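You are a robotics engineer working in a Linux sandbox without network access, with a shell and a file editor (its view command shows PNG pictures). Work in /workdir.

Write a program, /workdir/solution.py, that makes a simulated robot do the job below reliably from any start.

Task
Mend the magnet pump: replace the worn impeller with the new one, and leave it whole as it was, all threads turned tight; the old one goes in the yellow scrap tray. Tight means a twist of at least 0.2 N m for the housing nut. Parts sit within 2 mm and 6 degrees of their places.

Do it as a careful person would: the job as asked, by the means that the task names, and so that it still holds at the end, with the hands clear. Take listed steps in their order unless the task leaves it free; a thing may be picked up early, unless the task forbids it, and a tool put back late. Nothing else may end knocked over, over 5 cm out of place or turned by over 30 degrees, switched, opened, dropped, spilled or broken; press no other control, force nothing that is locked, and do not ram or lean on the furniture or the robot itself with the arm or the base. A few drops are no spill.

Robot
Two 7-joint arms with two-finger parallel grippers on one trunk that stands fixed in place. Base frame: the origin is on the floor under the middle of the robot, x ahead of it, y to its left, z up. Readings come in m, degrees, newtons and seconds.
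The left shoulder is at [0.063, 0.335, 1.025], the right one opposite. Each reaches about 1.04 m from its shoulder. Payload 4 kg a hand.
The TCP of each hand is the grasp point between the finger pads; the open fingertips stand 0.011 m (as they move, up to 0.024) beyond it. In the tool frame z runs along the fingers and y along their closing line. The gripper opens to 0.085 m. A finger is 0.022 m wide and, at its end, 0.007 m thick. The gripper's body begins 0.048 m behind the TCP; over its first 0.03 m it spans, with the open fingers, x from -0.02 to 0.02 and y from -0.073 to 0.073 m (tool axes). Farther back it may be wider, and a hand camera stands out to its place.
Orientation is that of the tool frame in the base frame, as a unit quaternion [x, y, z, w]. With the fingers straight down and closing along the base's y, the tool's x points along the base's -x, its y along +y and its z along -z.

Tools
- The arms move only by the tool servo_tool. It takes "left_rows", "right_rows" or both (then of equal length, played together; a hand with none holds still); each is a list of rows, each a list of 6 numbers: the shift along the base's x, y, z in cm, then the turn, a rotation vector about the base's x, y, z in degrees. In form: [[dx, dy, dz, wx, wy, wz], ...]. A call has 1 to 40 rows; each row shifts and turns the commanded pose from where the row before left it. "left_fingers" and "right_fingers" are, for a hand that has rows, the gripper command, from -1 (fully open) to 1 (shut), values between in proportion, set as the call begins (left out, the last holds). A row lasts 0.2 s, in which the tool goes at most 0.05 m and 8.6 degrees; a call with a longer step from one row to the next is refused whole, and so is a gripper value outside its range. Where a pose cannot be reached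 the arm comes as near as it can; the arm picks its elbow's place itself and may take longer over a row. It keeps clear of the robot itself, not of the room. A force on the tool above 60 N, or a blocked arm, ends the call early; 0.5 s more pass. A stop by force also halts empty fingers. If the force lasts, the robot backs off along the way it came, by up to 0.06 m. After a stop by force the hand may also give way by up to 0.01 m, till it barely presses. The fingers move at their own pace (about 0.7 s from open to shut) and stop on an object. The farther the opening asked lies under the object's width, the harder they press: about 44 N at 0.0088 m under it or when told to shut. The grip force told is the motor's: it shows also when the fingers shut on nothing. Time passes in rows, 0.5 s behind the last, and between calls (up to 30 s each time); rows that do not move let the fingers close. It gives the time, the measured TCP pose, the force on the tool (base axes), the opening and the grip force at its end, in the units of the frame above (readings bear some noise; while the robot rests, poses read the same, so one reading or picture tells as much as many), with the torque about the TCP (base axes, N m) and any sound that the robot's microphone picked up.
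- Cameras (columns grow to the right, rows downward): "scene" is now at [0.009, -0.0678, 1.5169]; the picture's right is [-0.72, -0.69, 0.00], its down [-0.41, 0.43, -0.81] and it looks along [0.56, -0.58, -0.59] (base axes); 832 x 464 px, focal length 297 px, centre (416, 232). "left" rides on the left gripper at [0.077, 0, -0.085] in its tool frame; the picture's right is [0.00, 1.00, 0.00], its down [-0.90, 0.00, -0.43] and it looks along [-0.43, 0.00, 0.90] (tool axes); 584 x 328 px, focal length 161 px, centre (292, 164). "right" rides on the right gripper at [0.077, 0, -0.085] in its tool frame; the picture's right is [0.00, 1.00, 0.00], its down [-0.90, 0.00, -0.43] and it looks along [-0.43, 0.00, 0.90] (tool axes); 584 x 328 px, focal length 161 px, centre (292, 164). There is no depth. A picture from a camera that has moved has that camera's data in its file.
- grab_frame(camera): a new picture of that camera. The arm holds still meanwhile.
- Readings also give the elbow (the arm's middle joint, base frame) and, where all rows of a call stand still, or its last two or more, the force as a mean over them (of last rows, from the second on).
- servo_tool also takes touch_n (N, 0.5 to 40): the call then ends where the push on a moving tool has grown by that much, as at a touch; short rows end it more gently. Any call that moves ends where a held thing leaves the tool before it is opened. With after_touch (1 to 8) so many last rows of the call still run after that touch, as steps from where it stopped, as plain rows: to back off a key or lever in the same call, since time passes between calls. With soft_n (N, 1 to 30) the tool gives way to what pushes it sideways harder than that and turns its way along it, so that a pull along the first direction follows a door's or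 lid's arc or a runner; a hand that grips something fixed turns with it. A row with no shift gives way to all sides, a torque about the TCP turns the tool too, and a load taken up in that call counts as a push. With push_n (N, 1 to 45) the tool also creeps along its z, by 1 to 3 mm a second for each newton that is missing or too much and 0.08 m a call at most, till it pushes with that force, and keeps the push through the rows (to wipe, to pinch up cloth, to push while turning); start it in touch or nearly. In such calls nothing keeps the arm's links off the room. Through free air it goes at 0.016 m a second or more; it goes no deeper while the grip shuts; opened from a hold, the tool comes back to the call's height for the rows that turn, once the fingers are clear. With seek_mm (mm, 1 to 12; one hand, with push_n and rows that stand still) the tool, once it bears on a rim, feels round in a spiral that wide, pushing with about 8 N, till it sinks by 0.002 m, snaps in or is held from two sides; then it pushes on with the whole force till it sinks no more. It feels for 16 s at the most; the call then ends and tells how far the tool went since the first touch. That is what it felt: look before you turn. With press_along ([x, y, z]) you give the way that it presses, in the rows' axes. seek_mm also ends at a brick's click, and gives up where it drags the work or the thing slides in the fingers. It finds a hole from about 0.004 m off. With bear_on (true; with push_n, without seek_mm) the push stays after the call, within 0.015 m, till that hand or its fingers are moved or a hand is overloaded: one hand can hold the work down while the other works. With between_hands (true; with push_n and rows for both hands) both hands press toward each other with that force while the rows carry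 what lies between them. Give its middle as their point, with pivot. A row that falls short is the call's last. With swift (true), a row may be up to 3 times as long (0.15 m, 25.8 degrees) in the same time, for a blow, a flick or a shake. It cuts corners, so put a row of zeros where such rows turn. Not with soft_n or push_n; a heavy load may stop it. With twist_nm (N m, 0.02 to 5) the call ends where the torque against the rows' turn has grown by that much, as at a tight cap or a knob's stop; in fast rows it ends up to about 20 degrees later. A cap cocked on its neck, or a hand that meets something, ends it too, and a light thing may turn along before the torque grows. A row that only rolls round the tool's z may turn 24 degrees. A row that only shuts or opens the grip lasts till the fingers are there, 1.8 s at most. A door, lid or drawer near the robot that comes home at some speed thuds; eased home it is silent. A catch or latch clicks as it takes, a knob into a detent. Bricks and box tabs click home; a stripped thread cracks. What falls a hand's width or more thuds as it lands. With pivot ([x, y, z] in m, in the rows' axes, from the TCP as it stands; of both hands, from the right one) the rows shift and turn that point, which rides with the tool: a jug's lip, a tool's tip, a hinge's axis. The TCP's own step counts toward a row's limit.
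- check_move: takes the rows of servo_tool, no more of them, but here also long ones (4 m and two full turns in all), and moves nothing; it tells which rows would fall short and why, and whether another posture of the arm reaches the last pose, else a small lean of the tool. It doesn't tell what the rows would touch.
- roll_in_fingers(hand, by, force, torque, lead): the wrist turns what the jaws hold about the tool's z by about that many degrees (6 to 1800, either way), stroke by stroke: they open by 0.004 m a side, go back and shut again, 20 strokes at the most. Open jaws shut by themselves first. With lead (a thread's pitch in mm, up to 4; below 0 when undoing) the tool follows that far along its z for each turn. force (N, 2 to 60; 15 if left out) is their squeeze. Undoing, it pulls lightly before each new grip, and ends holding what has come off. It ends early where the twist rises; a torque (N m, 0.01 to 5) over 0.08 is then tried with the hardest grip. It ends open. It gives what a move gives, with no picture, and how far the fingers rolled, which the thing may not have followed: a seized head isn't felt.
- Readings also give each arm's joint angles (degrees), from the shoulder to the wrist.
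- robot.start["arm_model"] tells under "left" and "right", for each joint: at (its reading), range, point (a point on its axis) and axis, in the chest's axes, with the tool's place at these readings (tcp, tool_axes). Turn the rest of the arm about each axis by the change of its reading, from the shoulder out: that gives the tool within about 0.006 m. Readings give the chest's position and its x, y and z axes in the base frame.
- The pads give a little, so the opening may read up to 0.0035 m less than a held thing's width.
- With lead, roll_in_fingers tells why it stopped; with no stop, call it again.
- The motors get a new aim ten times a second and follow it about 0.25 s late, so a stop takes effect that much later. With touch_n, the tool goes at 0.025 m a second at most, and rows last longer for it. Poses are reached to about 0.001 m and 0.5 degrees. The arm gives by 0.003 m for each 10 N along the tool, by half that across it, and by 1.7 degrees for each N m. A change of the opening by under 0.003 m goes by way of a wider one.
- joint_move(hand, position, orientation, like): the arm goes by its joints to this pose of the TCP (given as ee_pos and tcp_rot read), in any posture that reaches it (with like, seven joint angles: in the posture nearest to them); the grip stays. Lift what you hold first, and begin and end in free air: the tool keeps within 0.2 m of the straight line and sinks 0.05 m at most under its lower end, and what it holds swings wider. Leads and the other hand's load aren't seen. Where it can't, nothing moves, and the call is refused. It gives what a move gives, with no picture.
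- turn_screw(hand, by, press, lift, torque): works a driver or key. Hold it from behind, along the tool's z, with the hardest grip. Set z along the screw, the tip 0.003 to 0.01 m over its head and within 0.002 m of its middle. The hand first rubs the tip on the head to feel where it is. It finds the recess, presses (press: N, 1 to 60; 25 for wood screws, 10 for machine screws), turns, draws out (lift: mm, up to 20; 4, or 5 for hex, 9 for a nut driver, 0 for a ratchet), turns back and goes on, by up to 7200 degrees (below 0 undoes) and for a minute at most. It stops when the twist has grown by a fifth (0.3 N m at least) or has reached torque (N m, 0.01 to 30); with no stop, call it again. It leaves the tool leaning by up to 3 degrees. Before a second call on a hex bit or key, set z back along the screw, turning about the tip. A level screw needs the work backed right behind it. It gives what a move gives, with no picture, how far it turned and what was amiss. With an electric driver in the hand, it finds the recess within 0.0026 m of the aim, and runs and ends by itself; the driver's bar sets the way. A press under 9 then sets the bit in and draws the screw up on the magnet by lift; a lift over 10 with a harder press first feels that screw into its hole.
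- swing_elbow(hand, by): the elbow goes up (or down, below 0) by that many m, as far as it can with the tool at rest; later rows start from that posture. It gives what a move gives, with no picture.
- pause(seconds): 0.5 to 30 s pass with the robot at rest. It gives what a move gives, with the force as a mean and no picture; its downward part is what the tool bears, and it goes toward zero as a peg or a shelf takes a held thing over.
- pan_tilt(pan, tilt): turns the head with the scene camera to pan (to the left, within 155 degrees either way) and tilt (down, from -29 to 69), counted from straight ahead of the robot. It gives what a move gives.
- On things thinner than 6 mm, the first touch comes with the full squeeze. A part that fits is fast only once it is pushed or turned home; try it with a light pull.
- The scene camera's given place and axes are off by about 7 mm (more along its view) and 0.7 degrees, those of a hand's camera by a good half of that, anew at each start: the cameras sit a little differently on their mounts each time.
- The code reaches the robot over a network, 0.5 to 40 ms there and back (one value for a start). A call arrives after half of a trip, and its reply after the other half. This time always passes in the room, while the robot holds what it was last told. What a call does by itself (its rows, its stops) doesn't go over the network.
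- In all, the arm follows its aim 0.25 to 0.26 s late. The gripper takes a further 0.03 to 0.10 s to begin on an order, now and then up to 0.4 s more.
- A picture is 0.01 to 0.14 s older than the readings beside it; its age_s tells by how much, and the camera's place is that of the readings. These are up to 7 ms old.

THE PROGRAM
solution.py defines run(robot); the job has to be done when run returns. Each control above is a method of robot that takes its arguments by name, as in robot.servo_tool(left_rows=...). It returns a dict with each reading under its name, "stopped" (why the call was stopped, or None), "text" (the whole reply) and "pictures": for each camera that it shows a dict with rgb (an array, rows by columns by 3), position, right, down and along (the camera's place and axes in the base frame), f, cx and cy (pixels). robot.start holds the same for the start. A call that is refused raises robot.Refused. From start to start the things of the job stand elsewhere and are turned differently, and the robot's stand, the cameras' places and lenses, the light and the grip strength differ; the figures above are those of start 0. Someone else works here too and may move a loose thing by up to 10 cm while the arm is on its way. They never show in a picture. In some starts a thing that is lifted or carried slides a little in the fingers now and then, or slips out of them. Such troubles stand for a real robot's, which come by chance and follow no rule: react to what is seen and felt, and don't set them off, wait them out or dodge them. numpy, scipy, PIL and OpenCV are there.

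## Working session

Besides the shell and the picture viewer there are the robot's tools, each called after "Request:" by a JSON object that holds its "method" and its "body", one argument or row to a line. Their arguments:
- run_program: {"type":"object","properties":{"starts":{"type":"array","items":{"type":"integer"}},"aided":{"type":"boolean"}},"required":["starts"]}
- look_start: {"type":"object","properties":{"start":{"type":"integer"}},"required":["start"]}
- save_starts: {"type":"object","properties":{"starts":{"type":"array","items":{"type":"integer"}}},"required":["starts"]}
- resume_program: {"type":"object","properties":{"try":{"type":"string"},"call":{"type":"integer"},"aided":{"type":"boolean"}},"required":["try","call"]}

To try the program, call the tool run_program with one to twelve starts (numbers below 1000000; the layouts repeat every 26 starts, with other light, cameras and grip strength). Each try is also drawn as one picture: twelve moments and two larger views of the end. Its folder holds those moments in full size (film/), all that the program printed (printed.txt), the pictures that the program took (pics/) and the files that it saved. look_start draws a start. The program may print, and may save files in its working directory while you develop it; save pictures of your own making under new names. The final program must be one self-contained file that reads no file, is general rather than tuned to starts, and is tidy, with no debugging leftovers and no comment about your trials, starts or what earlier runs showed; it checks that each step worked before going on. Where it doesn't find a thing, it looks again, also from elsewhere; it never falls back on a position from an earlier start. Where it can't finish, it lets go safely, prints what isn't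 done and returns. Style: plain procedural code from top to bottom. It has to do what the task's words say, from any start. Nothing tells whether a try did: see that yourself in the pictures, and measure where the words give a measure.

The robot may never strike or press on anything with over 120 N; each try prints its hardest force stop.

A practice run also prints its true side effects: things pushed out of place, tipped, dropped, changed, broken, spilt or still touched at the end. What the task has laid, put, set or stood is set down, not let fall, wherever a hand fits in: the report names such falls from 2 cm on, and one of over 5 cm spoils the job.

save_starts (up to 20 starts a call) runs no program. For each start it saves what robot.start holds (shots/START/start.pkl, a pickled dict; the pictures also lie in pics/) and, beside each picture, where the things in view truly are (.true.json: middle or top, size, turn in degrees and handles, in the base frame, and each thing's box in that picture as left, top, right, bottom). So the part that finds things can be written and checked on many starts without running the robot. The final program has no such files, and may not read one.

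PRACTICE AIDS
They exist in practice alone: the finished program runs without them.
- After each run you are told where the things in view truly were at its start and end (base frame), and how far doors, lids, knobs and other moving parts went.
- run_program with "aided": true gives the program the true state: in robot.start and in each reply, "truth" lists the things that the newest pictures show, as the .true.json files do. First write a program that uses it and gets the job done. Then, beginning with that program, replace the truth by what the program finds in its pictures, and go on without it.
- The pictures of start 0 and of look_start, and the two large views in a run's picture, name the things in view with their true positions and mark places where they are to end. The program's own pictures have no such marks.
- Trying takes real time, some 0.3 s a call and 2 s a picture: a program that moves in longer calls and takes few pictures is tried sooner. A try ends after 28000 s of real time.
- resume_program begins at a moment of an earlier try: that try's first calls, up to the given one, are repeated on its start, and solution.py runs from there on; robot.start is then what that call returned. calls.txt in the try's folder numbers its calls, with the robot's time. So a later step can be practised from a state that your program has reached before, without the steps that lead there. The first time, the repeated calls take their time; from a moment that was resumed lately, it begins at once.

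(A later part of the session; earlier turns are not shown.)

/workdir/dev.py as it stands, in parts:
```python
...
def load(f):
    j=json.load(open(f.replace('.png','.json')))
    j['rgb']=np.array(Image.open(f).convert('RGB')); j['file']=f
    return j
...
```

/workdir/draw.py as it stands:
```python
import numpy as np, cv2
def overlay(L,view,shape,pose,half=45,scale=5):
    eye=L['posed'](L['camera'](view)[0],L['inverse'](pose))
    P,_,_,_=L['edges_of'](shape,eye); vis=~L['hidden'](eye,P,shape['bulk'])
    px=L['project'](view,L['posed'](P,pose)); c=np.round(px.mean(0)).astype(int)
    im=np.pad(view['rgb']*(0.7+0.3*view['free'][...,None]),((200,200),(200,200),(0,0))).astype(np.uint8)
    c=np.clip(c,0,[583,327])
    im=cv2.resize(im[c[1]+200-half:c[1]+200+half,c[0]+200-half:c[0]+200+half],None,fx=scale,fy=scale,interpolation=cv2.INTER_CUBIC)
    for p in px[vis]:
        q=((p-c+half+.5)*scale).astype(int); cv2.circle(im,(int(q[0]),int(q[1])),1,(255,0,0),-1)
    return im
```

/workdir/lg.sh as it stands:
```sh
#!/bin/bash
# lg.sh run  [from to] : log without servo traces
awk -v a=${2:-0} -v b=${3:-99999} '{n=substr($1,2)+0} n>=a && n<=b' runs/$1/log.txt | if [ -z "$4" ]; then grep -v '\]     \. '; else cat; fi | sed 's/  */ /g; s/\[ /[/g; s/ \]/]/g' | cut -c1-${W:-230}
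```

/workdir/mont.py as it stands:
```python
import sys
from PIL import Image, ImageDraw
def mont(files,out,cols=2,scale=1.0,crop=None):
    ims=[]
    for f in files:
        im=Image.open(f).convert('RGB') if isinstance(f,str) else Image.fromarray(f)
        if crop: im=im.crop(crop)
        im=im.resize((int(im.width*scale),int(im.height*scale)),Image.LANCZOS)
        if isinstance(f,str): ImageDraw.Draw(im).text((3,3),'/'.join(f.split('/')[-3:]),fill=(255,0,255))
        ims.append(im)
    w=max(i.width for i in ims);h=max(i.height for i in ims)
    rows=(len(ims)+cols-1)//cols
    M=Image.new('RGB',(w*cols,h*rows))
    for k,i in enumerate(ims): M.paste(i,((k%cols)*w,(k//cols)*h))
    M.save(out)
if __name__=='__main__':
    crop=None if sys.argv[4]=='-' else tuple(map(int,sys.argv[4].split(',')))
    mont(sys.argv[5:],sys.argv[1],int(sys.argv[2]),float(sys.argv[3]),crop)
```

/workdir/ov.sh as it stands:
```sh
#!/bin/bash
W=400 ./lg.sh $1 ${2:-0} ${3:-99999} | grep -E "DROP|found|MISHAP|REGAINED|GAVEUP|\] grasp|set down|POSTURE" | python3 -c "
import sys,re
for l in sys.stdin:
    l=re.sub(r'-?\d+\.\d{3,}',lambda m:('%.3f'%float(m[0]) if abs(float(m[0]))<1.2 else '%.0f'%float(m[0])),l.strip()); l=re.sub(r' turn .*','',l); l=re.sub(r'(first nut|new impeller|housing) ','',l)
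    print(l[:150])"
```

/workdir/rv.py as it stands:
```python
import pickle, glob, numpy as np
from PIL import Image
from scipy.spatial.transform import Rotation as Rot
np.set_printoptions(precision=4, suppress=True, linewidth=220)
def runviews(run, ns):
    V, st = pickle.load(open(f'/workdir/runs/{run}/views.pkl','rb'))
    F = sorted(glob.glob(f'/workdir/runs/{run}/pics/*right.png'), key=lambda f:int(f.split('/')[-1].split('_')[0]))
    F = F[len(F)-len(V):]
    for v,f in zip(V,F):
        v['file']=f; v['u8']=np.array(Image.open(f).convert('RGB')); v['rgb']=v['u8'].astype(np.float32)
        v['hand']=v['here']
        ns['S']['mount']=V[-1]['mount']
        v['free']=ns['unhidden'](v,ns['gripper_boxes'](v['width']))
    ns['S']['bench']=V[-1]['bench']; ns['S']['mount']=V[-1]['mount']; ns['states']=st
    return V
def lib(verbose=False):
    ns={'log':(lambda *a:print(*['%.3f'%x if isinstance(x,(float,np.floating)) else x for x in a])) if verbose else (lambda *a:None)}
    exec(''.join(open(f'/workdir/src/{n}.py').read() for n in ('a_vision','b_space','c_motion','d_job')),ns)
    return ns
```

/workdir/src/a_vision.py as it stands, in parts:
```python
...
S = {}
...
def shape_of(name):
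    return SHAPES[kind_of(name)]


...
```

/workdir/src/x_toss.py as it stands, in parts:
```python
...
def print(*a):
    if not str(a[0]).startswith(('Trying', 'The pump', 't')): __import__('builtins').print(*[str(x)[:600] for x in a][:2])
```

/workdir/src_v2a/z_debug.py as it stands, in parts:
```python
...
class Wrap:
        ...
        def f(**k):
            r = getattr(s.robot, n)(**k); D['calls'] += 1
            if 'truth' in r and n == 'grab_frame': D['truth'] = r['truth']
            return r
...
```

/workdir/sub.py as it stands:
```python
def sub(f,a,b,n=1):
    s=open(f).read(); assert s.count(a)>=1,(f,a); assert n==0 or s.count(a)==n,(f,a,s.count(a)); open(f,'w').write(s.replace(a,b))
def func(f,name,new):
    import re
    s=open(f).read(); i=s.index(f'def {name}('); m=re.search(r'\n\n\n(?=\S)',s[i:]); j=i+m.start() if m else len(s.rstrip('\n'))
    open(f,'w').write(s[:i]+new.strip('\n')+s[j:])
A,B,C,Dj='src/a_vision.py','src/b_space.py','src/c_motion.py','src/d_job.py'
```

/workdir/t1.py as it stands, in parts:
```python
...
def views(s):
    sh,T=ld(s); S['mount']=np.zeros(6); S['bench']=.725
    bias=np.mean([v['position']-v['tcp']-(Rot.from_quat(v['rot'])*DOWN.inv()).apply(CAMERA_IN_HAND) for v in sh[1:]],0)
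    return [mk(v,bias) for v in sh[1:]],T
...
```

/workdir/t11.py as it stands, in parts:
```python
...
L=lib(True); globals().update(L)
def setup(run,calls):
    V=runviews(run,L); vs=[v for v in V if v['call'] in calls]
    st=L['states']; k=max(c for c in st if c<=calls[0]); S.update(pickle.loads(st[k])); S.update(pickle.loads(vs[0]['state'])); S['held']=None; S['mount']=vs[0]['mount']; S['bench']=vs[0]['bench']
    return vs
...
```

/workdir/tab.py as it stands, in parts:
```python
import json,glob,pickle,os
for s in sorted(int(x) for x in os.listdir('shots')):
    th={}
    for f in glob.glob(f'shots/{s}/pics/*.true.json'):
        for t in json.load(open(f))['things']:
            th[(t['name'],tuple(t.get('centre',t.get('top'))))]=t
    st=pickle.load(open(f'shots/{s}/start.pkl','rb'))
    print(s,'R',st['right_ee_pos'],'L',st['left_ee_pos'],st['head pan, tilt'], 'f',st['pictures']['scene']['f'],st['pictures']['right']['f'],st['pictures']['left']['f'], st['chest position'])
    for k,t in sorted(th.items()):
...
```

```bash
cd /workdir && for s in 3 9 13 14 15; do echo "== $s"; ./ov.sh 020_start$s 34 | awk 'BEGIN{d=0} /DROP/{d=1} d' | cut -c1-120 | head -n 44; done; W=260 ./lg.sh 020_start7 255 293 1 | grep -v refit | tail -n 22 | cut -c1-220;  W=260 ./lg.sh 020_start11 100 126 1 | grep -v refit | tail -n 22 | cut -c1-220
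```

```text
== 3
[44 79] DROP [0.665 -0.262 0.797 6 -7 2]
[61 106] found [0.663 -0.276 0.744 -39 63 -0.624] ERR [0.5 -0.3 1.5] tilt 74/76
[61 106] grasp [0.683 -0.265 0.766 10 3 467] -79 [-0.008 0.022 -0.021 74 23 -115]
[76 136] set down [-0.361 1.091 4 0.127 0.101 0.131] [0.629 -0.315 0.748 -77 -6 52]
[90 160] found [0.626 -0.318 0.744 -72 17 72] ERR [0.3 -0.1 1.7] tilt 74/76
[90 160] grasp [0.630 -0.296 0.766 0. 0. 527] -16 [0. 0.022 -0.022 74 0. -95]
[109 187] set down [0.559 0.103 4 0.229 0.008 0.239] [0.630 -0.320 0.746 -74 -5 88]
[123 212] found [0.630 -0.320 0.743 -73 -6 6] ERR [-0. 0.5 1.4] tilt 73/76
[123 212] grasp [0.625 -0.283 0.761 -3 -14 -90] 85 [0.036 0. -0.021 -0. -70. 106]
[139 240] set down [-0.063 -0.590 2 -0.395 -0.259 0.004] [0.618 -0.261 0.743 69 5 -159]
[153 263] found [0.622 -0.26 0.744 75 9 -163] ERR [0.1 -0.1 1.8] tilt 75/75
[153 263] grasp [0.625 -0.300 0.762 22 -10.01 103] -80 [0.031 0. -0.030 0. -55. 85]
[158 272] MISHAP the is not where it was
[174 297] found [0.622 -0.26 0.744 75 9 -6] ERR [0. -0.1 2.] tilt 75/75
[174 297] grasp [0.624 -0.282 0.766 0. 0. 187] 2 [0. -0.022 -0.022 -75 0. 167]
[193 323] set down [-0.616 0.212 3 -0.458 -0.018 0.265] [0.617 -0.260 0.746 75 6 -8]
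[237 405] found [0.617 -0.260 0.743 76 5 -5] ERR [0.6 -0.2 0.5] tilt 76/76
[237 405] grasp [0.618 -0.299 0.76 18 -12 100] -83 [0.033 0. -0.027 0. -60. -114]
[239 411] MISHAP the is not where it was
[255 435] found [0.617 -0.260 0.743 76 6 -5] ERR [0.7 -0.2 0.8] tilt 76/76
[255 435] grasp [0.620 -0.306 0.760 55 -2 -74] 103 [-0.014 0. -0.047 0. 22. 66]
[260 449] MISHAP the is not where it was
[276 474] found [0.617 -0.260 0.744 76 6 -0.288] ERR [0.6 0.1 0.9] tilt 76/76
[276 474] grasp [0.619 -0.282 0.765 0. 0. 185] -0.252 [-0. -0.022 -0.021 -76 -0. 175]
[294 498] set down [0.556 0.035 3 -0.115 -0.005 0.270] [0.610 -0.256 0.746 76 7 -0.195]
[308 523] found [0.613 -0.254 0.743 76 6 0.460] ERR [0.3 0.4 0.6] tilt 76/76
[308 523] grasp [0.616 -0.293 0.760 16 1 95] -89 [0.033 0. -0.027 0. -60. -94]
[313 532] MISHAP the is not where it was
[329 556] found [0.613 -0.254 0.744 76 6 3] ERR [0.3 0.3 0.7] tilt 76/76
[329 556] grasp [0.615 -0.301 0.759 55 -2 -74] 103 [-0.014 0. -0.047 -0. 22. 73]
[331 567] MISHAP the is not where it was
[347 592] found [0.613 -0.254 0.743 76 6 4] ERR [0.3 0.3 0.3] tilt 76/76
[347 592] grasp [0.614 -0.298 0.760 42 -6 103] -80 [0.022 0. -0.041 0. -36. -106]
[349 602] MISHAP the is not where it was
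[365 626] found [0.613 -0.254 0.744 76 6 2] ERR [0.4 0.5 1.] tilt 76/76
[365 626] grasp [0.614 -0.277 0.765 0. 0. 184] -1.056 [0. -0.022 -0.021 -76 -0. 177]
[380 649] set down [0.624 -0.055 3 -0.348 0.100 0.143] [0.610 -0.256 0.745 76 7 2]
[394 674] found [0.61 -0.255 0.743 76 6 -5] ERR [0.6 0. 0.2] tilt 76/76
[394 674] grasp [0.613 -0.294 0.760 16 1 94] -89 [0.033 0. -0.027 -0. -60. -100]
[399 683] MISHAP the is not where it was
[415 707] found [0.610 -0.255 0.743 76 6 -3] ERR [0.6 -0. 0.6] tilt 76/76
[415 707] grasp [0.613 -0.302 0.759 57 -2 -74] 103 [-0.013 0. -0.048 -0. 20. 68]
[420 721] MISHAP the is not where it was
[436 746] found [0.61 -0.255 0.744 76 6 -2] ERR [0.7 0.1 1.] tilt 76/76
== 9
[48 84] DROP [0.779 -0.126 0.847 11 -10 37]
[155 309] GAVEUP RuntimeError('the was not found')
[236 495] MISHAP the slipped out of the fingers
[251 522] found [0.768 -0.275 0.731 -33 63 10] ERR [-0.5 0.2 -0.6] tilt 71/73
[251 522] grasp [0.787 -0.266 0.754 2 -3 -152] 23 [0.022 0. -0.022 -0. -75. 163]
[265 547] set down [0.011 -0.183 1.148 -0.087 0.241 0.054] [0.763 -0.282 0.732 75 4 -105]
[279 570] found [0.763 -0.281 0.731 72 4 -14] ERR [-0.5 0.3 -0.4] tilt 72/73
[279 570] grasp [0.764 -0.305 0.754 7 0.372 93] -89 [0.021 0. -0.026 -0. -65. -107]
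[295 596] set down [0.515 -0.125 -9 -0.162 -0.361 -0.089] [0.761 -0.398 0.716 -0.045 -0.265 112]
[297 598] grasp [0.761 -0.398 0.767 0. 0. 174] 0.000 [0. 0. -0.043 0. 0. -62]
[299 602] MISHAP the is not where it was
[315 629] found [0.763 -0.402 0.731 -38 59 -8] ERR [-0.8 0. -0.5] tilt 70/73
[315 629] grasp [0.780 -0.391 0.754 3 -4 -147] 38 [0.022 0. -0.022 -0. -75. 139]
[334 656] set down [-1.039 0.653 1.127 -0.007 -0.162 0.074] [0.758 -0.406 0.732 -75 6 45]
[348 679] found [0.757 -0.407 0.730 -70 6 55] ERR [-0.7 -0.1 -0.7] tilt 70/73
[348 679] grasp [0.759 -0.382 0.754 -10 0.802 -95] 90 [0.020 0. -0.028 -0. -60. 150]
[363 701] set down [-0.924 -0.890 2 -0.066 0.276 -0.076] [0.755 -0.415 0.726 -0.03 0.304 8]
[365 703] grasp [0.755 -0.415 0.767 0. 0. 173] -0.000 [0. 0. -0.043 0. 0. -165]
[376 718] DROP [0.668 -0.172 0.836 9 -12 52]
[393 746] found [0.756 -0.283 0.737 -90 8 -35] ERR [0. 0. 0.] tilt 90/90
[393 746] grasp [0.757 -0.270 0.756 10 -0.832 265] 80 [0.017 0. -0.016 -0. -100 59]
[407 767] set down [0.316 0.265 0.807 0.040 -0.071 -0.293] [0.750 -0.307 0.732 -41 64 -88]
[421 792] found [0.750 -0.307 0.730 -39 59 -86] ERR [-0.8 -0.4 -0.9] tilt 71/73
[421 792] grasp [0.768 -0.295 0.754 -0.621 0.945 -147] 30 [0.022 0. -0.024 -0. -70. 60]
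[436 816] set down [2 -0.605 0.020 -0.003 0.162 0.049] [0.765 -0.282 0.731 70 3 153]
[450 840] found [0.765 -0.282 0.731 73 -0.361 151] ERR [0.3 0.9 -0.7] tilt 73/73
[450 840] grasp [0.765 -0.305 0.753 3 -0.016 90] -92 [0.022 0. -0.024 0. -70. 61]
[465 860] set down [-1.002 0.356 0.640 -0.162 -0.003 -0.023] [0.762 -0.289 0.731 70 2 152]
[479 883] found [0.763 -0.29 0.731 71 3 7] ERR [0.6 0.3 -0.] tilt 71/73
[479 883] grasp [0.764 -0.315 0.754 11 0.494 93] -89 [0.020 0. -0.028 -0. -60. -85]
[496 910] set down [-0.276 1.024 0.602 -0.333 -0.181 -0.092] [0.760 -0.405 0.725 -0.220 -0.091 133]
[498 912] grasp [0.760 -0.405 0.767 0. 0. 174] 0.000 [0. 0. -0.043 0. 0. -41]
[509 924] REGAINED 205
[510 929] DROP [0.705 -0.068 0.86 15 -9 -164]
[527 957] found [0.765 -0.002 0.730 41 58 10] ERR [-0.4 0.2 -1.] tilt 71/73
[527 957] grasp [0.771 -0.006 0.753 -17 -25 145] -60 [0.017 0. -0.016 -0. -101 -135.36]
[545 984] set down [-1.124 0.156 0.635 0.201 -0.132 -0.059] [0.670 -0.009 0.732 4 75 42]
[559 1010] found [0.669 -0.009 0.731 4 71 -2] ERR [-1.4 0.6 -0.8] tilt 71/73
[559 1010] grasp [0.691 -0.010 0.754 0.051 0.915 177] -30 [0.022 0. -0.024 0. -70. -179]
[577 1037] set down [-0.585 0.404 0.121 0.195 -0.120 -0.147] [0.695 -0.024 0.731 -63 -32 118]
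[591 1061] found [0.694 -0.024 0.731 -63 -32 6] ERR [-0.1 -0.6 -0.6] tilt 71/73
[591 1061] grasp [0.683 -0.002 0.754 -9 -5 -63] 89 [0.020 0. -0.028 -0. -60. 70]
[607 1085] set down [-0.159 1 0.361 -0.249 -0.044 0.127] [0.684 -0.001 0.725 -0.314 -0.059 -98]
[609 1087] grasp [0.684 -0.001 0.767 0. 0. -152] 0.000 [0. 0. -0.043 0. 0. 55]
== 13
[48 82] DROP [0.690 -0.158 0.862 -4 -10 -175]
[65 111] found [0.726 -0.045 0.741 0.539 72 -2] ERR [-1. 0.3 -0.5] tilt 72/75
[65 111] grasp [0.748 -0.046 0.764 10 -3 255] 52 [0.008 -0.022 -0.022 -71 -23 96]
[84 141] set down [0.218 -0.546 0.547 0.105 0.123 -0.163] [0.676 0.013 0.743 67 34 -75]
[98 166] found [0.679 0.019 0.744 73 7 -14] ERR [0.2 0.1 2.] tilt 73/75
[98 166] grasp [0.681 -0.003 0.766 0. 0. 185] -22 [0. -0.022 -0.023 -73 0. 161]
[117 195] set down [-0.126 0.154 4 0. 0. 0.234] [0.668 0.021 0.746 64 34 9]
[131 220] found [0.666 0.023 0.742 65 35 13] ERR [0.1 1.2 0.2] tilt 73/76
[131 220] grasp [0.683 -0.008 0.760 -10 -6 119] -89 [0.038 0. -0.011 -0. -85. -105]
[146 247] set down [-0.126 -0.259 0.582 0.290 -0.091 0.018] [0.692 -0.033 0.743 -66 -34 -168]
[160 270] found [0.692 -0.033 0.742 -68 -36 0.874] ERR [0. -0.2 -0.8] tilt 77/76
[160 270] grasp [0.674 0.002 0.759 -15 -8 -62] 90 [0.033 0. -0.027 -0. -60. 63]
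[162 276] MISHAP the is not where it was
[178 301] found [0.692 -0.033 0.743 -68 -36 -4] ERR [0.3 -0.2 -0.1] tilt 77/76
[178 301] grasp [0.669 0.007 0.758 -44 -31 107] -102 [-0.015 -0. -0.046 0. 24. -107]
[180 311] MISHAP the is not where it was
[196 336] found [0.692 -0.033 0.743 -67 -36 -5] ERR [-0. 0. -0.1] tilt 76/76
[196 336] grasp [0.67 0.005 0.759 -31 -28 -71] 81 [0.022 0. -0.041 0. -36. 71]
[198 346] MISHAP the is not where it was
[214 371] found [0.692 -0.033 0.743 -68 -36 -2] ERR [-0.2 -0. -0.2] tilt 77/76
[214 371] grasp [0.678 -0.007 0.764 -9 -5 118] -90 [-0.025 0. -0.026 -0. 67 -119]
[232 404] set down [0.725 0.695 0.200 0.067 -0.249 -0.061] [0.669 0.014 0.743 67 34 178]
[246 427] found [0.669 0.014 0.743 66 35 19] ERR [0.4 1.1 0.4] tilt 75/76
[246 427] grasp [0.680 -0.006 0.765 0. 0. 208] 0.287 [0. -0.022 -0.022 -75 0. 171]
[263 453] set down [0.061 -0.264 1 0.139 -0.084 -0.167] [0.668 0.017 0.744 67 35 18]
[277 478] found [0.666 0.018 0.740 63 36 -5] ERR [-0. 0.9 -1.7] tilt 72/76
[277 478] grasp [0.677 -0.001 0.763 0. 0. 210] 2 [0. -0.022 -0.023 -72 0. 146]
[294 505] set down [-0.892 0.471 -2 0.056 0.250 0.034] [0.663 0.021 0.740 64 34 -7]
[308 531] found [0.663 0.025 0.743 65 34 -0.791] ERR [0.5 -0.1 1.1] tilt 73/76
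[308 531] grasp [0.679 -0.006 0.761 -10 -5 117] -90 [0.038 0. -0.011 -0. -85. -118]
[327 560] set down [-0.038 0.122 2 -0.158 0.012 0.144] [0.692 -0.029 0.745 -68 -36 180]
[341 584] found [0.693 -0.029 0.742 -67 -37 177] ERR [-0.2 0.9 -0.4] tilt 76/76
[341 584] grasp [0.674 0.006 0.759 -14 -8 -61] 90 [0.033 -0. -0.027 -0. -60. -122]
[343 589] MISHAP the is not where it was
[359 614] found [0.693 -0.029 0.742 -67 -37 -2] ERR [-0.4 0.7 -0.5] tilt 77/76
[359 614] grasp [0.669 0.011 0.758 -45 -33 108] -101 [-0.014 0. -0.047 0. 22. -106]
[374 646] set down [0.457 0.496 -0.826 -0.101 -0.152 0.180] [0.668 0.010 0.724 -0.136 -0.091 -167]
[376 648] grasp [0.668 0.011 0.778 0. 0. -151] 0.000 [0. 0. -0.053 0. 0. -16]
[390 663] REGAINED 579
[391 667] DROP [0.766 -0.371 0.794 2 -7 -174]
[408 695] found [0.767 -0.367 0.729 0. 0. -2] ERR [0.6 0.6 -0.3] tilt 0/0
[408 695] grasp [0.767 -0.367 0.782 0. 0. 177] 0.000 [0. 0. -0.053 0. 0. -179]
[422 716] REGAINED 47
[423 719] DROP [0.678 -0.202 0.862 -8 -22 -19]
== 14
[83 137] DROP [0.672 -0.183 0.859 0.549 -2 29]
[100 165] found [0.612 -0.236 0.769 180. 0. 99] ERR [-0.3 -0.3 1.] tilt 179/180
[100 165] grasp [0.612 -0.241 0.773 20. -0. 90.] -99 [0.003 0. -0.005 -0. -160. 9]
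[119 200] set down [0.615 0.503 -0.659 0.188 -0.368 -0.074] [0.572 -0.27 0.756 -60 77 -133]
[133 225] found [0.564 -0.270 0.743 -41 63 -4] ERR [-0.3 -0.6 0.7] tilt 76/76
[133 225] grasp [0.593 -0.249 0.760 -8 -16 -149] 22 [0.038 0. -0.011 -0. -85. 158]
[147 250] set down [0.012 0.622 1 0.295 -0.176 -0.001] [0.601 -0.400 0.744 75 -13 -122]
[161 273] found [0.599 -0.397 0.744 77 -18 -121] ERR [0.5 0.6 0.7] tilt 79/75
[161 273] grasp [0.589 -0.436 0.760 18 -4 77] -92 [0.033 0. -0.027 -0. -60. 162]
[163 279] MISHAP the is not where it was
[179 303] found [0.598 -0.397 0.745 77 -18 -30] ERR [0.3 0.8 0.7] tilt 79/75
[179 303] grasp [0.588 -0.444 0.758 59 -8 -114.51] 78 [-0.013 -0. -0.048 -0. 20. 87.81]
[181 314] MISHAP the is not where it was
[197 339] found [0.598 -0.398 0.744 76 -18 -22] ERR [0.3 0.3 0.9] tilt 78/75
[197 339] grasp [0.593 -0.419 0.765 0. 0. 167] -4 [-0. -0.022 -0.021 -78 -0. 171]
[214 364] set down [0.050 0.133 0.305 -0.353 -0.082 -0.233] [0.601 -0.4 0.744 76 -14 -20]
[228 389] found [0.604 -0.393 0.744 75 -15 -1] ERR [0. 0.2 1.3] tilt 76/75
[228 389] grasp [0.597 -0.431 0.761 16 -3 79] -90 [0.033 0. -0.027 -0. -60. -80]
[230 395] MISHAP the is not where it was
[246 419] found [0.604 -0.393 0.744 76 -15 4] ERR [0.3 0.4 0.6] tilt 77/75
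[246 419] grasp [0.597 -0.439 0.759 58 -5 -112] 79 [-0.013 0. -0.048 0. 20. 120]
[263 449] set down [0.134 0.009 -1.053 -0.023 0.000 -0.029] [0.596 -0.438 0.724 -0.032 0.002 -72]
[265 451] grasp [0.596 -0.438 0.778 0. 0. 169] -0.000 [0. 0. -0.053 -0. -0. 120]
[275 461] REGAINED 323
[276 464] DROP [0.785 -0.120 0.866 20 -20 -16]
[293 493] found [0.792 -0.302 0.743 77 5 10] ERR [0.3 -0.1 0.5] tilt 77/76
[293 493] grasp [0.790 -0.332 0.764 15 -13 229] 49 [-0.015 -0.018 -0.027 -49 40 131]
[297 504] MISHAP the could not be reached
[313 530] found [0.792 -0.302 0.743 76 6 6] ERR [0. -0.1 0.2] tilt 76/76
[313 530] grasp [0.791 -0.326 0.764 -9 -3 110] -71 [0.026 -0.009 -0.017 -22 -83 -106]
[340 571] set down [0.369 0.904 0.691 0.011 -0.083 0.092] [0.652 -0.712 0.743 62 -44 -34]
[354 594] found [0.642 -0.715 0.743 72 -26 2] ERR [0. -0.3 0.2] tilt 76/76
[354 594] grasp [0.627 -0.752 0.760 11 -18 76] -67 [0.033 0. -0.027 -0. -60. -83]
[356 600] MISHAP the is not where it was
[372 625] found [0.642 -0.715 0.743 71 -26 6] ERR [0.2 -0.2 0.8] tilt 76/76
[372 625] grasp [0.635 -0.736 0.765 0. 0. 160] 15 [0. -0.022 -0.022 -76 0. -154]
[386 648] set down [0.934 -0.664 0.914 0.192 -0.170 -0.033] [0.686 -0.656 0.744 66 -38 -4]
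[400 674] found [0.693 -0.651 0.745 68 -40 -11] ERR [1. 1.6 0.6] tilt 79/75
[400 674] grasp [0.673 -0.685 0.759 17 -10 60] -90 [0.033 0. -0.027 0. -60. -71]
[402 679] MISHAP the is not where it was
[418 706] found [0.693 -0.650 0.745 69 -40 3] ERR [0.9 2.1 0.5] tilt 80/75
[418 706] grasp [0.668 -0.690 0.758 41 -33 -110] 100 [-0.018 0. -0.045 0. 28. 109]
[420 716] MISHAP the is not where it was
[436 741] found [0.693 -0.651 0.745 69 -40 3] ERR [0.9 1.7 0.9] tilt 79/75
== 15
[47 83] DROP [0.706 -0.067 0.859 19 -22 72]
[64 111] found [0.551 0.015 0.769 180. 0. 115] ERR [0.1 -0.4 0.9] tilt 179/180
[64 111] grasp [0.549 0.022 0.768 -43 -12 -75.] 69 [0.005 -0. -0.004 0. -135. -140]
[66 118] MISHAP the is not where it was
[82 143] found [0.551 0.016 0.769 180. 0. 142] ERR [0. -0.4 0.7] tilt 179/180
[82 143] grasp [0.556 0.014 0.771 8 29 165.] -50 [0.004 0. -0.004 0. -150. 127]
[101 174] set down [2 -0.505 -1.15 -0.112 0.017 0.245] [0.575 -0.001 0.749 -48 74 -21]
[115 199] found [0.570 -0.005 0.743 -41 65 17] ERR [-0.4 -0.1 0.2] tilt 77/76
[115 199] grasp [0.602 0.016 0.760 -6 10 -147.43] 0.009 [0.034 -0. -0.024 -0. -65. 164]
[134 229] set down [-0.066 -0.336 0.412 0.272 -0.074 0.026] [0.6 0.018 0.726 0.221 -0.107 17]
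[136 231] grasp [0.600 0.018 0.778 0. 0. -147] 0.000 [0. 0. -0.053 0. 0. 164]
[148 244] REGAINED 159
[149 248] DROP [0.770 -0.344 0.786 1.026 -2 22]
[166 274] found [0.784 -0.332 0.729 0. 0. -25] ERR [0.8 -0.2 -0.1] tilt 2/0
[166 274] grasp [0.784 -0.332 0.782 -0.523 -2 165] -15 [0.001 0. -0.053 -0. -2. 171]
[180 294] REGAINED 44
[181 297] DROP [0.735 -0.363 0.808 6 -34 1]
[198 324] found [0.799 -0.293 0.773 180. 0. 48] ERR [0.5 0.2 0.8] tilt 179/180
[198 324] grasp [0.798 -0.299 0.772 43 -12 75.] -107 [0.005 0. -0.004 0. -135. -57]
[200 335] MISHAP the is not where it was
[216 360] found [0.799 -0.293 0.773 180. 0. -26] ERR [0.5 0.2 0.3] tilt 180/180
[216 360] grasp [0.798 -0.293 0.78 -0. -5. -180.] -3 [-0.001 -0. -0.007 -0. 175. -26]
[231 387] set down [0.566 -0.474 -0.339 -0.141 -0.238 0.002] [0.584 -0.273 0.771 52 112 130]
[245 412] found [0.569 -0.253 0.742 51 52 -0.921] ERR [-0. 0.3 0.2] tilt 73/76
[245 412] grasp [0.596 -0.282 0.761 25 8 143] -42 [0.029 0. -0.034 -0. -50. -151]
[264 438] set down [0.302 0.032 2 -0.313 0.360 -0.072] [0.596 -0.282 0.727 -0.241 0.386 49]
[266 441] grasp [0.596 -0.282 0.778 0. 0. -175] 0.000 [0. 0. -0.053 -0. -0. -136]
[276 452] REGAINED 153
[277 454] DROP [0.738 -0.161 0.881 3 -34 48]
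[294 483] found [0.803 -0.216 0.773 1.075 -173 25] ERR [0.1 0.4 0.9] tilt 173/173
[294 483] grasp [0.801 -0.222 0.771 48 -8 72] -116 [0.006 -0. -0.004 0. -130. 99]
[296 491] MISHAP the is not where it was
[312 517] found [0.803 -0.216 0.773 2 -173 25] ERR [0.1 0.4 1.2] tilt 173/173
[312 517] grasp [0.799 -0.213 0.777 -10 -11 -29] 142 [0.003 -0. -0.005 -0. -160. -5]
[316 534] MISHAP the could not be reached
[332 560] found [0.803 -0.216 0.773 -10 -173 16] ERR [0.3 0.4 1.4] tilt 173/173
[332 560] grasp [0.796 -0.212 0.760 -15 -13.29 132] -57 [-0.011 -0.003 0.009 -30 152 176]
[351 590] set down [-0.702 0.421 3 -0.009 -0.162 0.296] [0.632 -0.297 0.780 -154 -12 -101]
[365 613] found [0.639 -0.280 0.769 180. 0. 164] ERR [0.8 0.2 1.2] tilt 180/180
[365 613] grasp [0.641 -0.284 0.772 22 12.5 120.] -65 [0.003 -0. -0.005 0. -155. 104]
[382 640] set down [0.741 0.457 -1.150 0.270 -0.207 0.004] [0.618 -0.304 0.752 -52 77 -42]
[396 665] found [0.619 -0.313 0.743 -45 62 19] ERR [-0.1 0.2 0.1] tilt 76/76
[396 665] grasp [0.650 -0.291 0.760 -7 9 -144] 32 [0.034 -0. -0.024 -0. -65. 163.32]
[415 693] set down [0.410 0.255 -0.851 0.070 -0.191 -0.142] [0.640 -0.294 0.725 0.188 -0.183 -13]
[276 572] set down third nut [1.1919 -2.5492 0.0338 -0.384 0.1523 -0.1489] [0.6731 -0.0569 0.7254 -0.384 0.1523 -155.8745]
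[277 574] . 3 [0. 0. 0. 0. 0. 0.] {'fingers': 0.12} @ [672.8 -57.2 770.8 -0.4 0.2 204.1] F [-0.05, -0.35, -0.26] M -0.020 w 0.038 
[278 575] . 2 [0. 0. 40. 0. 0. 0.] @ [672.3 -56.7 809.9 -0.4 0.2 204.1] F [-0.3, -0.1, 0.3] M 0.010 w 0.037 
[278 575] MARK regain housing
[278 575] best grasp 0.011
[278 575] grasp housing [0.71 -0.2601 0.8383 0. 0. -179.9802] -6.122 [0. 0. -0.053 -0. -0. -180.]
[279 578] . 11 [37.7 -203.4 73.4 0.4 -0.2 -24.1] {'fingers': -0.06} @ [709.9 -261.1 880.2 0.2 -0.1 180.] F [0.2, -0.51, -0.06] M -0.010 w 0.045 
[280 578] again housing [0.2182 -0.2354] -0.930 0.806
[281 579] . 2 [0.3 0.8 -6.9 -0.2 0.1 -0.9] {'touch_n': 4} @ [709.9 -259. 875.6 -0.3 0. 179.2] F [-0.7, -0.8, 0.0] M 0.040 w 0.045 
[282 581] . 8 [0.3 -1.3 -37.3 0.3 -0. -0.1] {'touch_n': 4} @ [711.8 -261.1 839.7 0.2 -0. 179.2] F [0.1, -0.7, 0.3] M 0.000 w 0.045 
[283 581] again housing [-0.1463 0.3455] 1.983 0.779
[284 582] . 1 [-1.1 0.6 -1. -0.2 0. -0.1] @ [710.2 -259.7 838.5 0.2 -0. 179.2] F [1.0, 0.9, 0.0] M 0.010 w 0.045 
[285 582] . 1 [0. -0.4 -0.1 -0.2 0. -0.1] @ [710. -260.8 838.5 0.2 -0. 179.2] F [0.0, 0.8, 0.4] M 0.020 w 0.045 
[286 583] . 1 [0.2 0.4 -0.1 -0.2 0. -0.1] @ [710.2 -260.1 838.7 -0.3 0.1 178.7] F [-0.8, 0.9, 0.4] M 0.030 w 0.045 
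[287 585] . 4 [0. 0. 0. 0. 0. 0.] {'fingers': 1.0} @ [710.1 -260. 838.6 -0.3 0.1 178.7] F [0.01, -0.03, 0.07] M 0.020 w 0.024 
[288 585] grip [0.0079 0.2624 0.0353 0.1599 -0.0286 1.9395] 0.750
[288 585] held housing [-0.2454 -0.2622 -53.2419 -0.5051 0.1384 -177.7104] ERR [0.2 -0.3 0.4] tilt 0/0 turn 1.0/0.0
[289 587] . 5 [0. 0. 20. 0. 0. 0.] {'touch_n': 15} @ [710.4 -259.9 858. -0.3 0.1 178.7] F [-0.1, 0.6, -1.2] M 0.000 w 0.024 
[290 587] grip [0.0341 0.0444 -0.02 -0.2025 -0.0862 -1.152] 0.774
[290 587] held housing [-0.2777 -0.3081 -53.2614 -0.3062 0.2326 -178.863] ERR [0.5 0.1 0.7] tilt 0/0 turn -0.1/0.0
[291 590] . 12 [-7.3 -276.5 -3.3 0. -2.9 -10.7] @ [701.8 -537. 872.9 -0.3 -3.3 168.1] F [1.6, 0.3, -1.1] M -0.020 w 0.000 STOP stopped in row 12 (right hand): the held thing left the tool; the commanded pose is now the m
[291 590] GAVEUP housing Mishap('the housing slipped out of the fingers')
[113 245] grip [0.3342 0.0457 0.052 -0.0254 -0.9229 -0.0016] 0.754
[113 245] held first nut [0.1953 0. -42.408 -0.1095 0.0337 -0.] ERR [0.2 0.4 -0.4] tilt 0/0 turn -145.8/76.0
[114 247] . 5 [0. 0. 20. 0. 0. 0.] {'touch_n': 15} @ [692.3 -109.9 788.2 -0.1 -0. 214.2] F [0.2, -0.5, -0.8] M -0.040 w 0.024 
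[115 247] grip [0.3084 0.0274 -0.2455 0.0594 -0.7395 -0.0015] 0.790
[115 247] held first nut [0.1953 0. -42.408 -0.1095 0.0337 -0.] ERR [0.2 -0.1 0.3] tilt 0/0 turn -145.8/76.0
[116 249] . 11 [16.7 -142. 137.3 4.7 -7. -2.7] @ [697.5 -143.4 925.8 0.2 -1.6 213.1] F [2.4, -3.1, -0.1] M -0.010 w 0.000 STOP stopped in row 8 (right hand): the held thing left the tool; the commanded pose is now the me
[116 249] GAVEUP first nut Mishap('the first nut slipped out of the fingers')
[116 249] MARK regain new impeller
[116 249] best grasp 0.008
[116 249] grasp new impeller [0.7764 -0.1382 0.7772 -1.56 -5.7937 164.9301] -30.057 [0.004 0. -0.052 0. -6. -155.1879]
[117 254] . 14 [74.4 6.4 -80.7 2.3 -4.5 -48.] {'fingers': -0.6} @ [770.5 -132.5 844.3 -1.3 -6.2 165.4] F [0.6, 0.2, 0.1] M 0.000 w 0.069 
[118 254] again new impeller [-0.2437 -0.0891] 0.000 0.828
[119 256] . 7 [2.1 -4.8 -32.3 -0.3 0.4 -0.5] {'touch_n': 4} @ [772.3 -137. 812. -1.7 -5.7 164.9] F [0.9, 0.1, 0.5] M 0.000 w 0.069 
[120 258] . 8 [3.9 -1.3 -34.8 0.1 -0.1 0.] {'touch_n': 4} @ [776.9 -138.2 777.6 -1.7 -5.7 165.] F [-0.7, -0.5, -0.7] M 0.000 w 0.069 
[121 258] again new impeller [0.134 0.2234] 0.000 0.759
[122 259] . 1 [-0.5 -0.1 -0.3 0.1 -0.1 -0.1] @ [776.4 -138.2 777.8 -1.7 -5.7 164.9] F [-0.1, 0.0, 0.5] M 0.030 w 0.069 
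[123 261] . 4 [0. 0. 0. 0. 0. 0.] {'fingers': 1.0} @ [775.9 -137.8 776.8 -1.3 -5.6 164.9] F [0.34, -0.01, 0.05] M 0.020 w 0.052 
[124 261] grip [0.7909 -0.6294 1.5321 -0.1813 0.6458 -0.0429] 0.779
[124 261] held new impeller [1.8709 -0.0542 -50.2425 0.1837 -5.7583 -155.1823] ERR [1. -0.4 1.6] tilt 0/0 turn 9.7/106.0
[125 263] . 5 [0. 0. 20. 0. 0. 0.] {'touch_n': 15} @ [776. -138.3 797.3 -1.3 -5.6 165.] F [0.5, 0.0, -2.0] M 0.000 w 0.052 
[126 263] grip [-0.1673 -0.199 0.2747 -0.415 0.5804 -0.063] 0.731
[126 263] held new impeller [1.8709 -0.0542 -50.2425 0.1837 -5.7583 -155.1823] ERR [1.1 0.1 2.1] tilt 0/0 turn 9.9/106.0
```

```bash
cd /workdir && for s in 2 3 8 13 14 15 17; do echo "== $s"; W=200 ./lg.sh 020_start$s | grep -B2 "is not where it was" | grep -E "refit|again" | awk '/refit/{r=$(NF-2)" "$(NF-1)" "$NF} /again/{print $0, "| q,col,sunk", r}' | head -12; done; for a in "2 345 428" "2 437 493" "8 196 240" "3 193 237" "17 128 217" "17 304 420"; do set -- $a; echo "== $a"; W=170 ./lg.sh 020_start$1 $2 $3 | grep -E "blobs|\] +pose" | head -9; done
```

```text
== 2
[211 415] again first nut [0. -0.] 0.000 -0.850 | q,col,sunk 0.000 0.000 -0.003
[433 798] again first nut [-0.2639 -0.0449] 0.000 0.235 | q,col,sunk 0.551 0.534 -0.002
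== 3
[158 272] again new impeller [-0.0317 -0.4305] -0.000 0.085 | q,col,sunk 0.776 0.158 -0.003
[239 411] again new impeller [-0.0813 0.7588] 0.000 0.484 | q,col,sunk 0.835 0.499 -0.003
[260 449] again new impeller [-0.7709 -0.7173] 0.000 0.331 | q,col,sunk 0.667 0.514 -0.003
[313 532] again new impeller [-0.2176 0.2418] -0.000 0.156 | q,col,sunk 0.876 0.129 -0.001
[331 567] again new impeller [-0.1099 0.733] -0.000 0.497 | q,col,sunk 0.731 0.616 -0.002
[349 602] again new impeller [0.2733 0.8255] 0.000 0.286 | q,col,sunk 0.773 0.363 -0.003
[399 683] again new impeller [-0.0582 0.2741] 0.000 0.101 | q,col,sunk 0.787 0.165 -0.000
[420 721] again new impeller [-0.2216 0.1726] -0.000 0.344 | q,col,sunk 0.694 0.499 -0.002
[438 756] again new impeller [0.023 -2.353] -0.000 -0.016 | q,col,sunk 0.827 0.208 0.007
[492 842] again new impeller [0.0145 -0.3051] -0.000 0.156 | q,col,sunk 0.820 0.186 -0.001
[667 1189] again first nut [-0.1051 0.4484] -0.000 0.484 | q,col,sunk 0.484 1.000 -0.003
== 8
[140 293] again first nut [1.2685 0.2194] -0.000 0.469 | q,col,sunk 0.605 0.714 -0.003
[161 333] again first nut [-1.1587 0.0443] 0.000 0.362 | q,col,sunk 0.471 0.742 -0.003
== 13
[162 276] again new impeller [0.4935 -1.2289] -0.000 0.168 | q,col,sunk 0.709 0.309 -0.001
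[180 311] again new impeller [-0.0639 -0.789] -0.000 0.428 | q,col,sunk 0.650 0.628 -0.001
[198 346] again new impeller [-0.8118 0.5904] -0.000 0.034 | q,col,sunk 0.853 0.149 0.004
[343 589] again new impeller [0.6194 -1.7443] -0.000 0.275 | q,col,sunk 0.764 0.361 -0.001
== 14
[35 68] again new impeller [0.5742 1.71] 0.000 -0.831 | q,col,sunk 0.019 0.000 -0.002
[163 279] again new impeller [-0.3509 0.5468] 0.000 0.257 | q,col,sunk 0.840 0.267 -0.001
[181 314] again new impeller [-0.1451 0.5727] 0.000 0.495 | q,col,sunk 0.853 0.492 -0.001
[230 395] again new impeller [0.3593 0.4935] -0.000 0.252 | q,col,sunk 0.836 0.265 -0.003
[356 600] again new impeller [0.067 0.9267] -0.000 0.305 | q,col,sunk 0.908 0.246 -0.002
[402 679] again new impeller [0.0849 0.4078] 0.000 0.312 | q,col,sunk 0.781 0.381 -0.001
[420 716] again new impeller [-0.4062 -0.7218] 0.000 0.325 | q,col,sunk 0.748 0.427 -0.002
[471 801] again new impeller [0.198 0.7021] -0.000 0.295 | q,col,sunk 0.880 0.265 -0.002
[489 837] again new impeller [-0.0536 -0.4744] 0.000 0.420 | q,col,sunk 0.837 0.433 -0.002
[507 873] again new impeller [-0.2186 -0.9975] 0.000 -0.095 | q,col,sunk 0.920 0.000 0.005
[556 956] again new impeller [0.5372 0.7889] 0.000 0.188 | q,col,sunk 0.839 0.240 0.001
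[574 993] again new impeller [-0.1247 -0.6837] 0.000 0.355 | q,col,sunk 0.795 0.410 -0.002
== 15
[66 118] again new impeller [0.6846 -3.3172] 0.000 0.487 | q,col,sunk 0.613 0.725 -0.002
[200 335] again new impeller [0.8924 2.6741] 0.000 0.350 | q,col,sunk 0.658 0.542 -0.006
[296 491] again new impeller [2.5002 12.3699] -0.000 0.554 | q,col,sunk 0.739 0.718 0.002
[530 893] again new impeller [-1.0871 1.4215] 0.000 0.499 | q,col,sunk 0.833 0.516 -0.000
== 17
[250 500] again new impeller [-0.2202 0.7436] 0.000 0.413 | q,col,sunk 0.607 0.657 -0.003
== 2 345 428
[356 651] blobs first nut [(0.532, -0.078, 0.012, 0.84, 1.08), (0.568, 0.286, 0.008, 0.1, 0.23)]
[362 662] blobs first nut [(0.528, -0.082, 0.012, 0.62, 0.92)]
[362 662] pose first nut [0.5443 -0.0612 0.7369 72.0522 -49.9789 1.7213] 0.435 218
[368 675] blobs first nut []
[368 675] pose first nut
[380 694] blobs first nut [(0.532, -0.078, 0.008, 0.42, 0.66)]
[386 709] blobs first nut [(0.532, -0.082, 0.012, 0.57, 0.87)]
[386 709] pose first nut [0.5436 -0.0624 0.7358 69.18 -47.729 6.9436] 0.562 241
[398 727] blobs first nut [(0.528, -0.078, 0.008, 0.37, 0.6), (0.696, -0.11, 0.092, 0.12, 0.41)]
== 2 437 493
[445 825] blobs first nut [(0.528, -0.078, 0.016, 0.62, 0.91), (0.612, 0.286, 0.012, 0.14, 0.25)]
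[451 835] blobs first nut [(0.532, -0.082, 0.008, 0.57, 0.87)]
[451 835] pose first nut [0.544 -0.0614 0.7384 75.5408 -51.4136 13.0674] 0.525 221
[457 849] blobs first nut [(0.568, 0.286, 0.012, 0.13, 0.41)]
[457 849] pose first nut [0.5738 0.2884 0.7627 -163.9644 12.5666 -35.5822] 0.116 189
[469 869] blobs first nut [(0.532, -0.082, 0.012, 0.56, 0.85)]
[475 884] blobs first nut [(0.528, -0.082, 0.012, 0.54, 0.84)]
[475 884] pose first nut [0.543 -0.0619 0.7351 67.2333 -44.8299 8.912] 0.504 241
[487 903] blobs first nut [(0.528, -0.078, 0.012, 0.42, 0.71), (0.696, -0.11, 0.092, 0.14, 0.37)]
== 8 196 240
[204 404] blobs first nut [(0.572, 0.278, 0.02, 0.11, 0.28), (0.74, -0.222, 0.076, 0.16, 0.17), (0.776, -0.306, 0.008, 0.24, 0.11)]
[210 416] blobs first nut []
[210 416] pose first nut
[216 429] blobs first nut []
[216 429] pose first nut
[222 440] blobs first nut []
[222 440] pose first nut
[234 458] blobs first nut [(0.676, -0.014, 0.012, 0.21, 0.51), (0.696, -0.098, 0.124, 0.2, 0.47)]
[240 472] blobs first nut [(0.684, -0.01, 0.008, 0.52, 0.82)]
== 3 193 237
[201 337] blobs new impeller [(0.62, -0.278, 0.032, 0.85, 1.14), (0.7, -0.202, 0.088, 0.34, 0.53), (0.736, -0.21, 0.032, 0.26, 0.51), (0.712, -0.106, 0.056, 0.17, 0.4)]
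[207 347] blobs new impeller [(0.62, -0.274, 0.032, 0.78, 1.08)]
[207 347] pose new impeller [0.617 -0.2597 0.7432 74.0031 5.348 3.686] 0.570 370
[213 360] blobs new impeller []
[213 360] pose new impeller [0.7103 -0.16 0.757 0. 0. 0.0355] -0.850 0
[219 371] blobs new impeller [(0.76, -0.17, 0.064, 0.13, 0.41)]
[219 371] pose new impeller [0.7181 -0.1748 0.7859 51.452 89.0916 -6.0492] 0.308 211
[231 391] blobs new impeller [(0.62, -0.278, 0.036, 0.77, 1.06), (0.8, 0.142, 0.04, 0.24, 0.21)]
[237 405] blobs new impeller [(0.62, -0.274, 0.028, 0.79, 1.09)]
== 17 128 217
[139 290] blobs first nut [(0.748, -0.254, 0.012, 0.22, 0.51)]
[145 301] blobs first nut [(0.748, -0.25, 0.016, 0.41, 0.71), (0.744, -0.278, 0.06, 0.16, 0.4)]
[145 301] pose first nut [0.7518 -0.2753 0.7366 -90.9088 8.5749 -4.705] 0.451 239
[157 321] blobs first nut [(0.752, -0.254, 0.02, 0.46, 0.75), (0.752, -0.29, 0.06, 0.27, 0.45), (0.748, -0.202, 0.088, 0.2, 0.44)]
[163 336] blobs first nut [(0.748, -0.25, 0.016, 0.45, 0.74), (0.748, -0.278, 0.06, 0.21, 0.45)]
[163 336] pose first nut [0.7504 -0.2751 0.7376 -90.777 12.105 20.5471] 0.474 243
[169 348] blobs first nut [(0.748, -0.254, 0.012, 0.33, 0.61)]
[169 348] pose first nut [0.7531 -0.2753 0.7371 -86.5783 3.4573 -24.6768] 0.418 230
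[175 360] blobs first nut [(0.748, -0.25, 0.012, 0.4, 0.68)]
== 17 304 420
[312 609] blobs new impeller [(0.732, -0.51, 0.028, 0.83, 1.13), (0.756, -0.218, 0.016, 0.15, 0.34), (0.74, -0.274, 0.06, 0.13, 0.32), (0.652, 0.018, 0.024, 0.42, 0.29)]
[318 620] blobs new impeller [(0.732, -0.51, 0.028, 0.76, 1.06)]
[318 620] pose new impeller [0.7306 -0.4949 0.7436 75.9294 -9.4802 7.3613] 0.570 370
[324 634] blobs new impeller []
[324 634] pose new impeller
[330 645] blobs new impeller [(0.752, -0.226, 0.012, 0.21, 0.49)]
[330 645] pose new impeller [0.7402 -0.1859 0.7466 79.5083 0.4423 1.7207] 0.318 253
[342 666] blobs new impeller [(0.728, -0.518, 0.036, 0.89, 1.18), (0.752, -0.218, 0.016, 0.24, 0.43), (0.7, -0.13, 0.088, 0.14, 0.29), (0.724, 0.118, 0.012, 0.2, 0.26)]
[348 679] blobs new impeller [(0.732, -0.51, 0.028, 0.77, 1.07)]
```

```bash
cd /workdir && cat > t15.py <<'E'
from t11 import *
from draw import overlay
from mont import mont
L['log']=lambda *a:None
ims=[]
for run,calls,name,pose in (('020_start3',(158,),'new impeller',None),('020_start3',(260,),'new impeller',None),('020_start14',(507,),'new impeller',None),('020_start8',(161,),'first nut',None),
   ('020_start17',(314,316,318),'new impeller',[0.7306,-0.4949,0.7436,75.9294,-9.4802,7.3613]),('020_start17',(141,143,145),'first nut',[0.7518,-0.2753,0.7366,-90.9088,8.5749,-4.705]),('020_start2',(358,360,362),'first nut',[0.5443,-0.0612,0.7369,72.0522,-49.9789,1.7213]),('020_start8',(200,202,204),'first nut',[0.696,-0.025,0.731,-52,-52,-23])):
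    vs=setup(run,calls); p=S['parts'][name] if pose is None else np.array(pose)
    for v in vs: ims.append(overlay(L,v,shape_of(name),p,50,3))
mont(ims,'/tmp/m.png',4)
E
python3 t15.py
```

```text
(no output)
```

View /tmp/m.png

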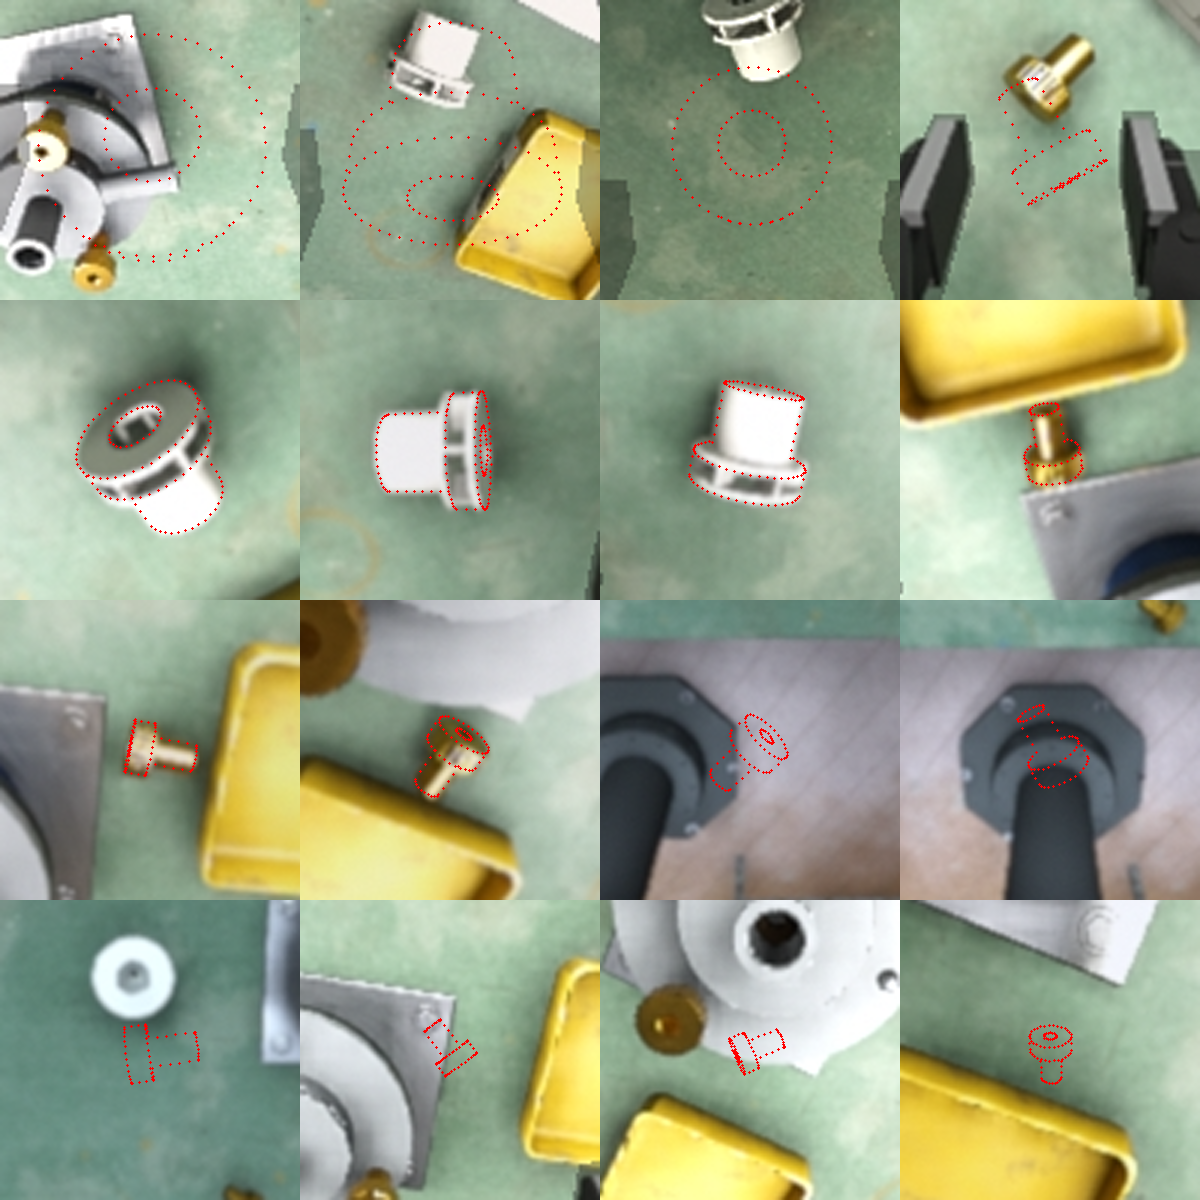

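```bash
cd /workdir && ls runs/020_start8/pics/*right.png | wc -l; python3 - <<'E'
import pickle,json,glob
V,_=pickle.load(open('runs/020_start8/views.pkl','rb')); print(len(V)); 
F=sorted(glob.glob('runs/020_start8/pics/*right.json'),key=lambda f:int(f.split('/')[-1].split('_')[0])); print(F[-3:],[v['call'] for v in V[-3:]]); print(open(F[-1]).read()[:600])
E
```

```text
208
200
['runs/020_start8/pics/689_right.json', 'runs/020_start8/pics/691_right.json', 'runs/020_start8/pics/693_right.json'] [611, 618, 620]
{"position": [0.6166, 0.0453, 0.9104], "right": [0.6904, 0.7234, 0.0012], "down": [0.6527, -0.6236, 0.4304], "along": [0.3121, -0.2963, -0.9027], "f": 161.4, "cx": 292.0, "cy": 164.0, "age_s": 0.033}
```

```bash
cd /workdir && python3 - <<'E'
from sub import *
sub('rv.py',"""    F = F[len(F)-len(V):]
    for v,f in zip(V,F):
""","""    import json
    P = [json.load(open(f[:-3]+'json')) for f in F]; k = 0; G = []
    for v in V:
        j = next(j for j in range(k, len(F)) if np.linalg.norm(P[j]['position'] - v['eye']) < 0.003 and np.abs(P[j]['along'] - v['axes'][:, 2]).max() < 2e-4)
        G.append(F[j]); k = j + 1
    if calls is not None: G = [f for v, f in zip(V, G) if v['call'] in calls]; last = V[-1]; V = [v for v in V if v['call'] in calls]
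    for v,f in zip(V,G):
""")
sub('rv.py',"def runviews(run, ns):","def runviews(run, ns, calls=None):")
sub('t11.py',"V=runviews(run,L); vs=[v for v in V if v['call'] in calls]","vs=runviews(run,L,calls)")
E
python3 t15.py
```

```text
(no output)
```

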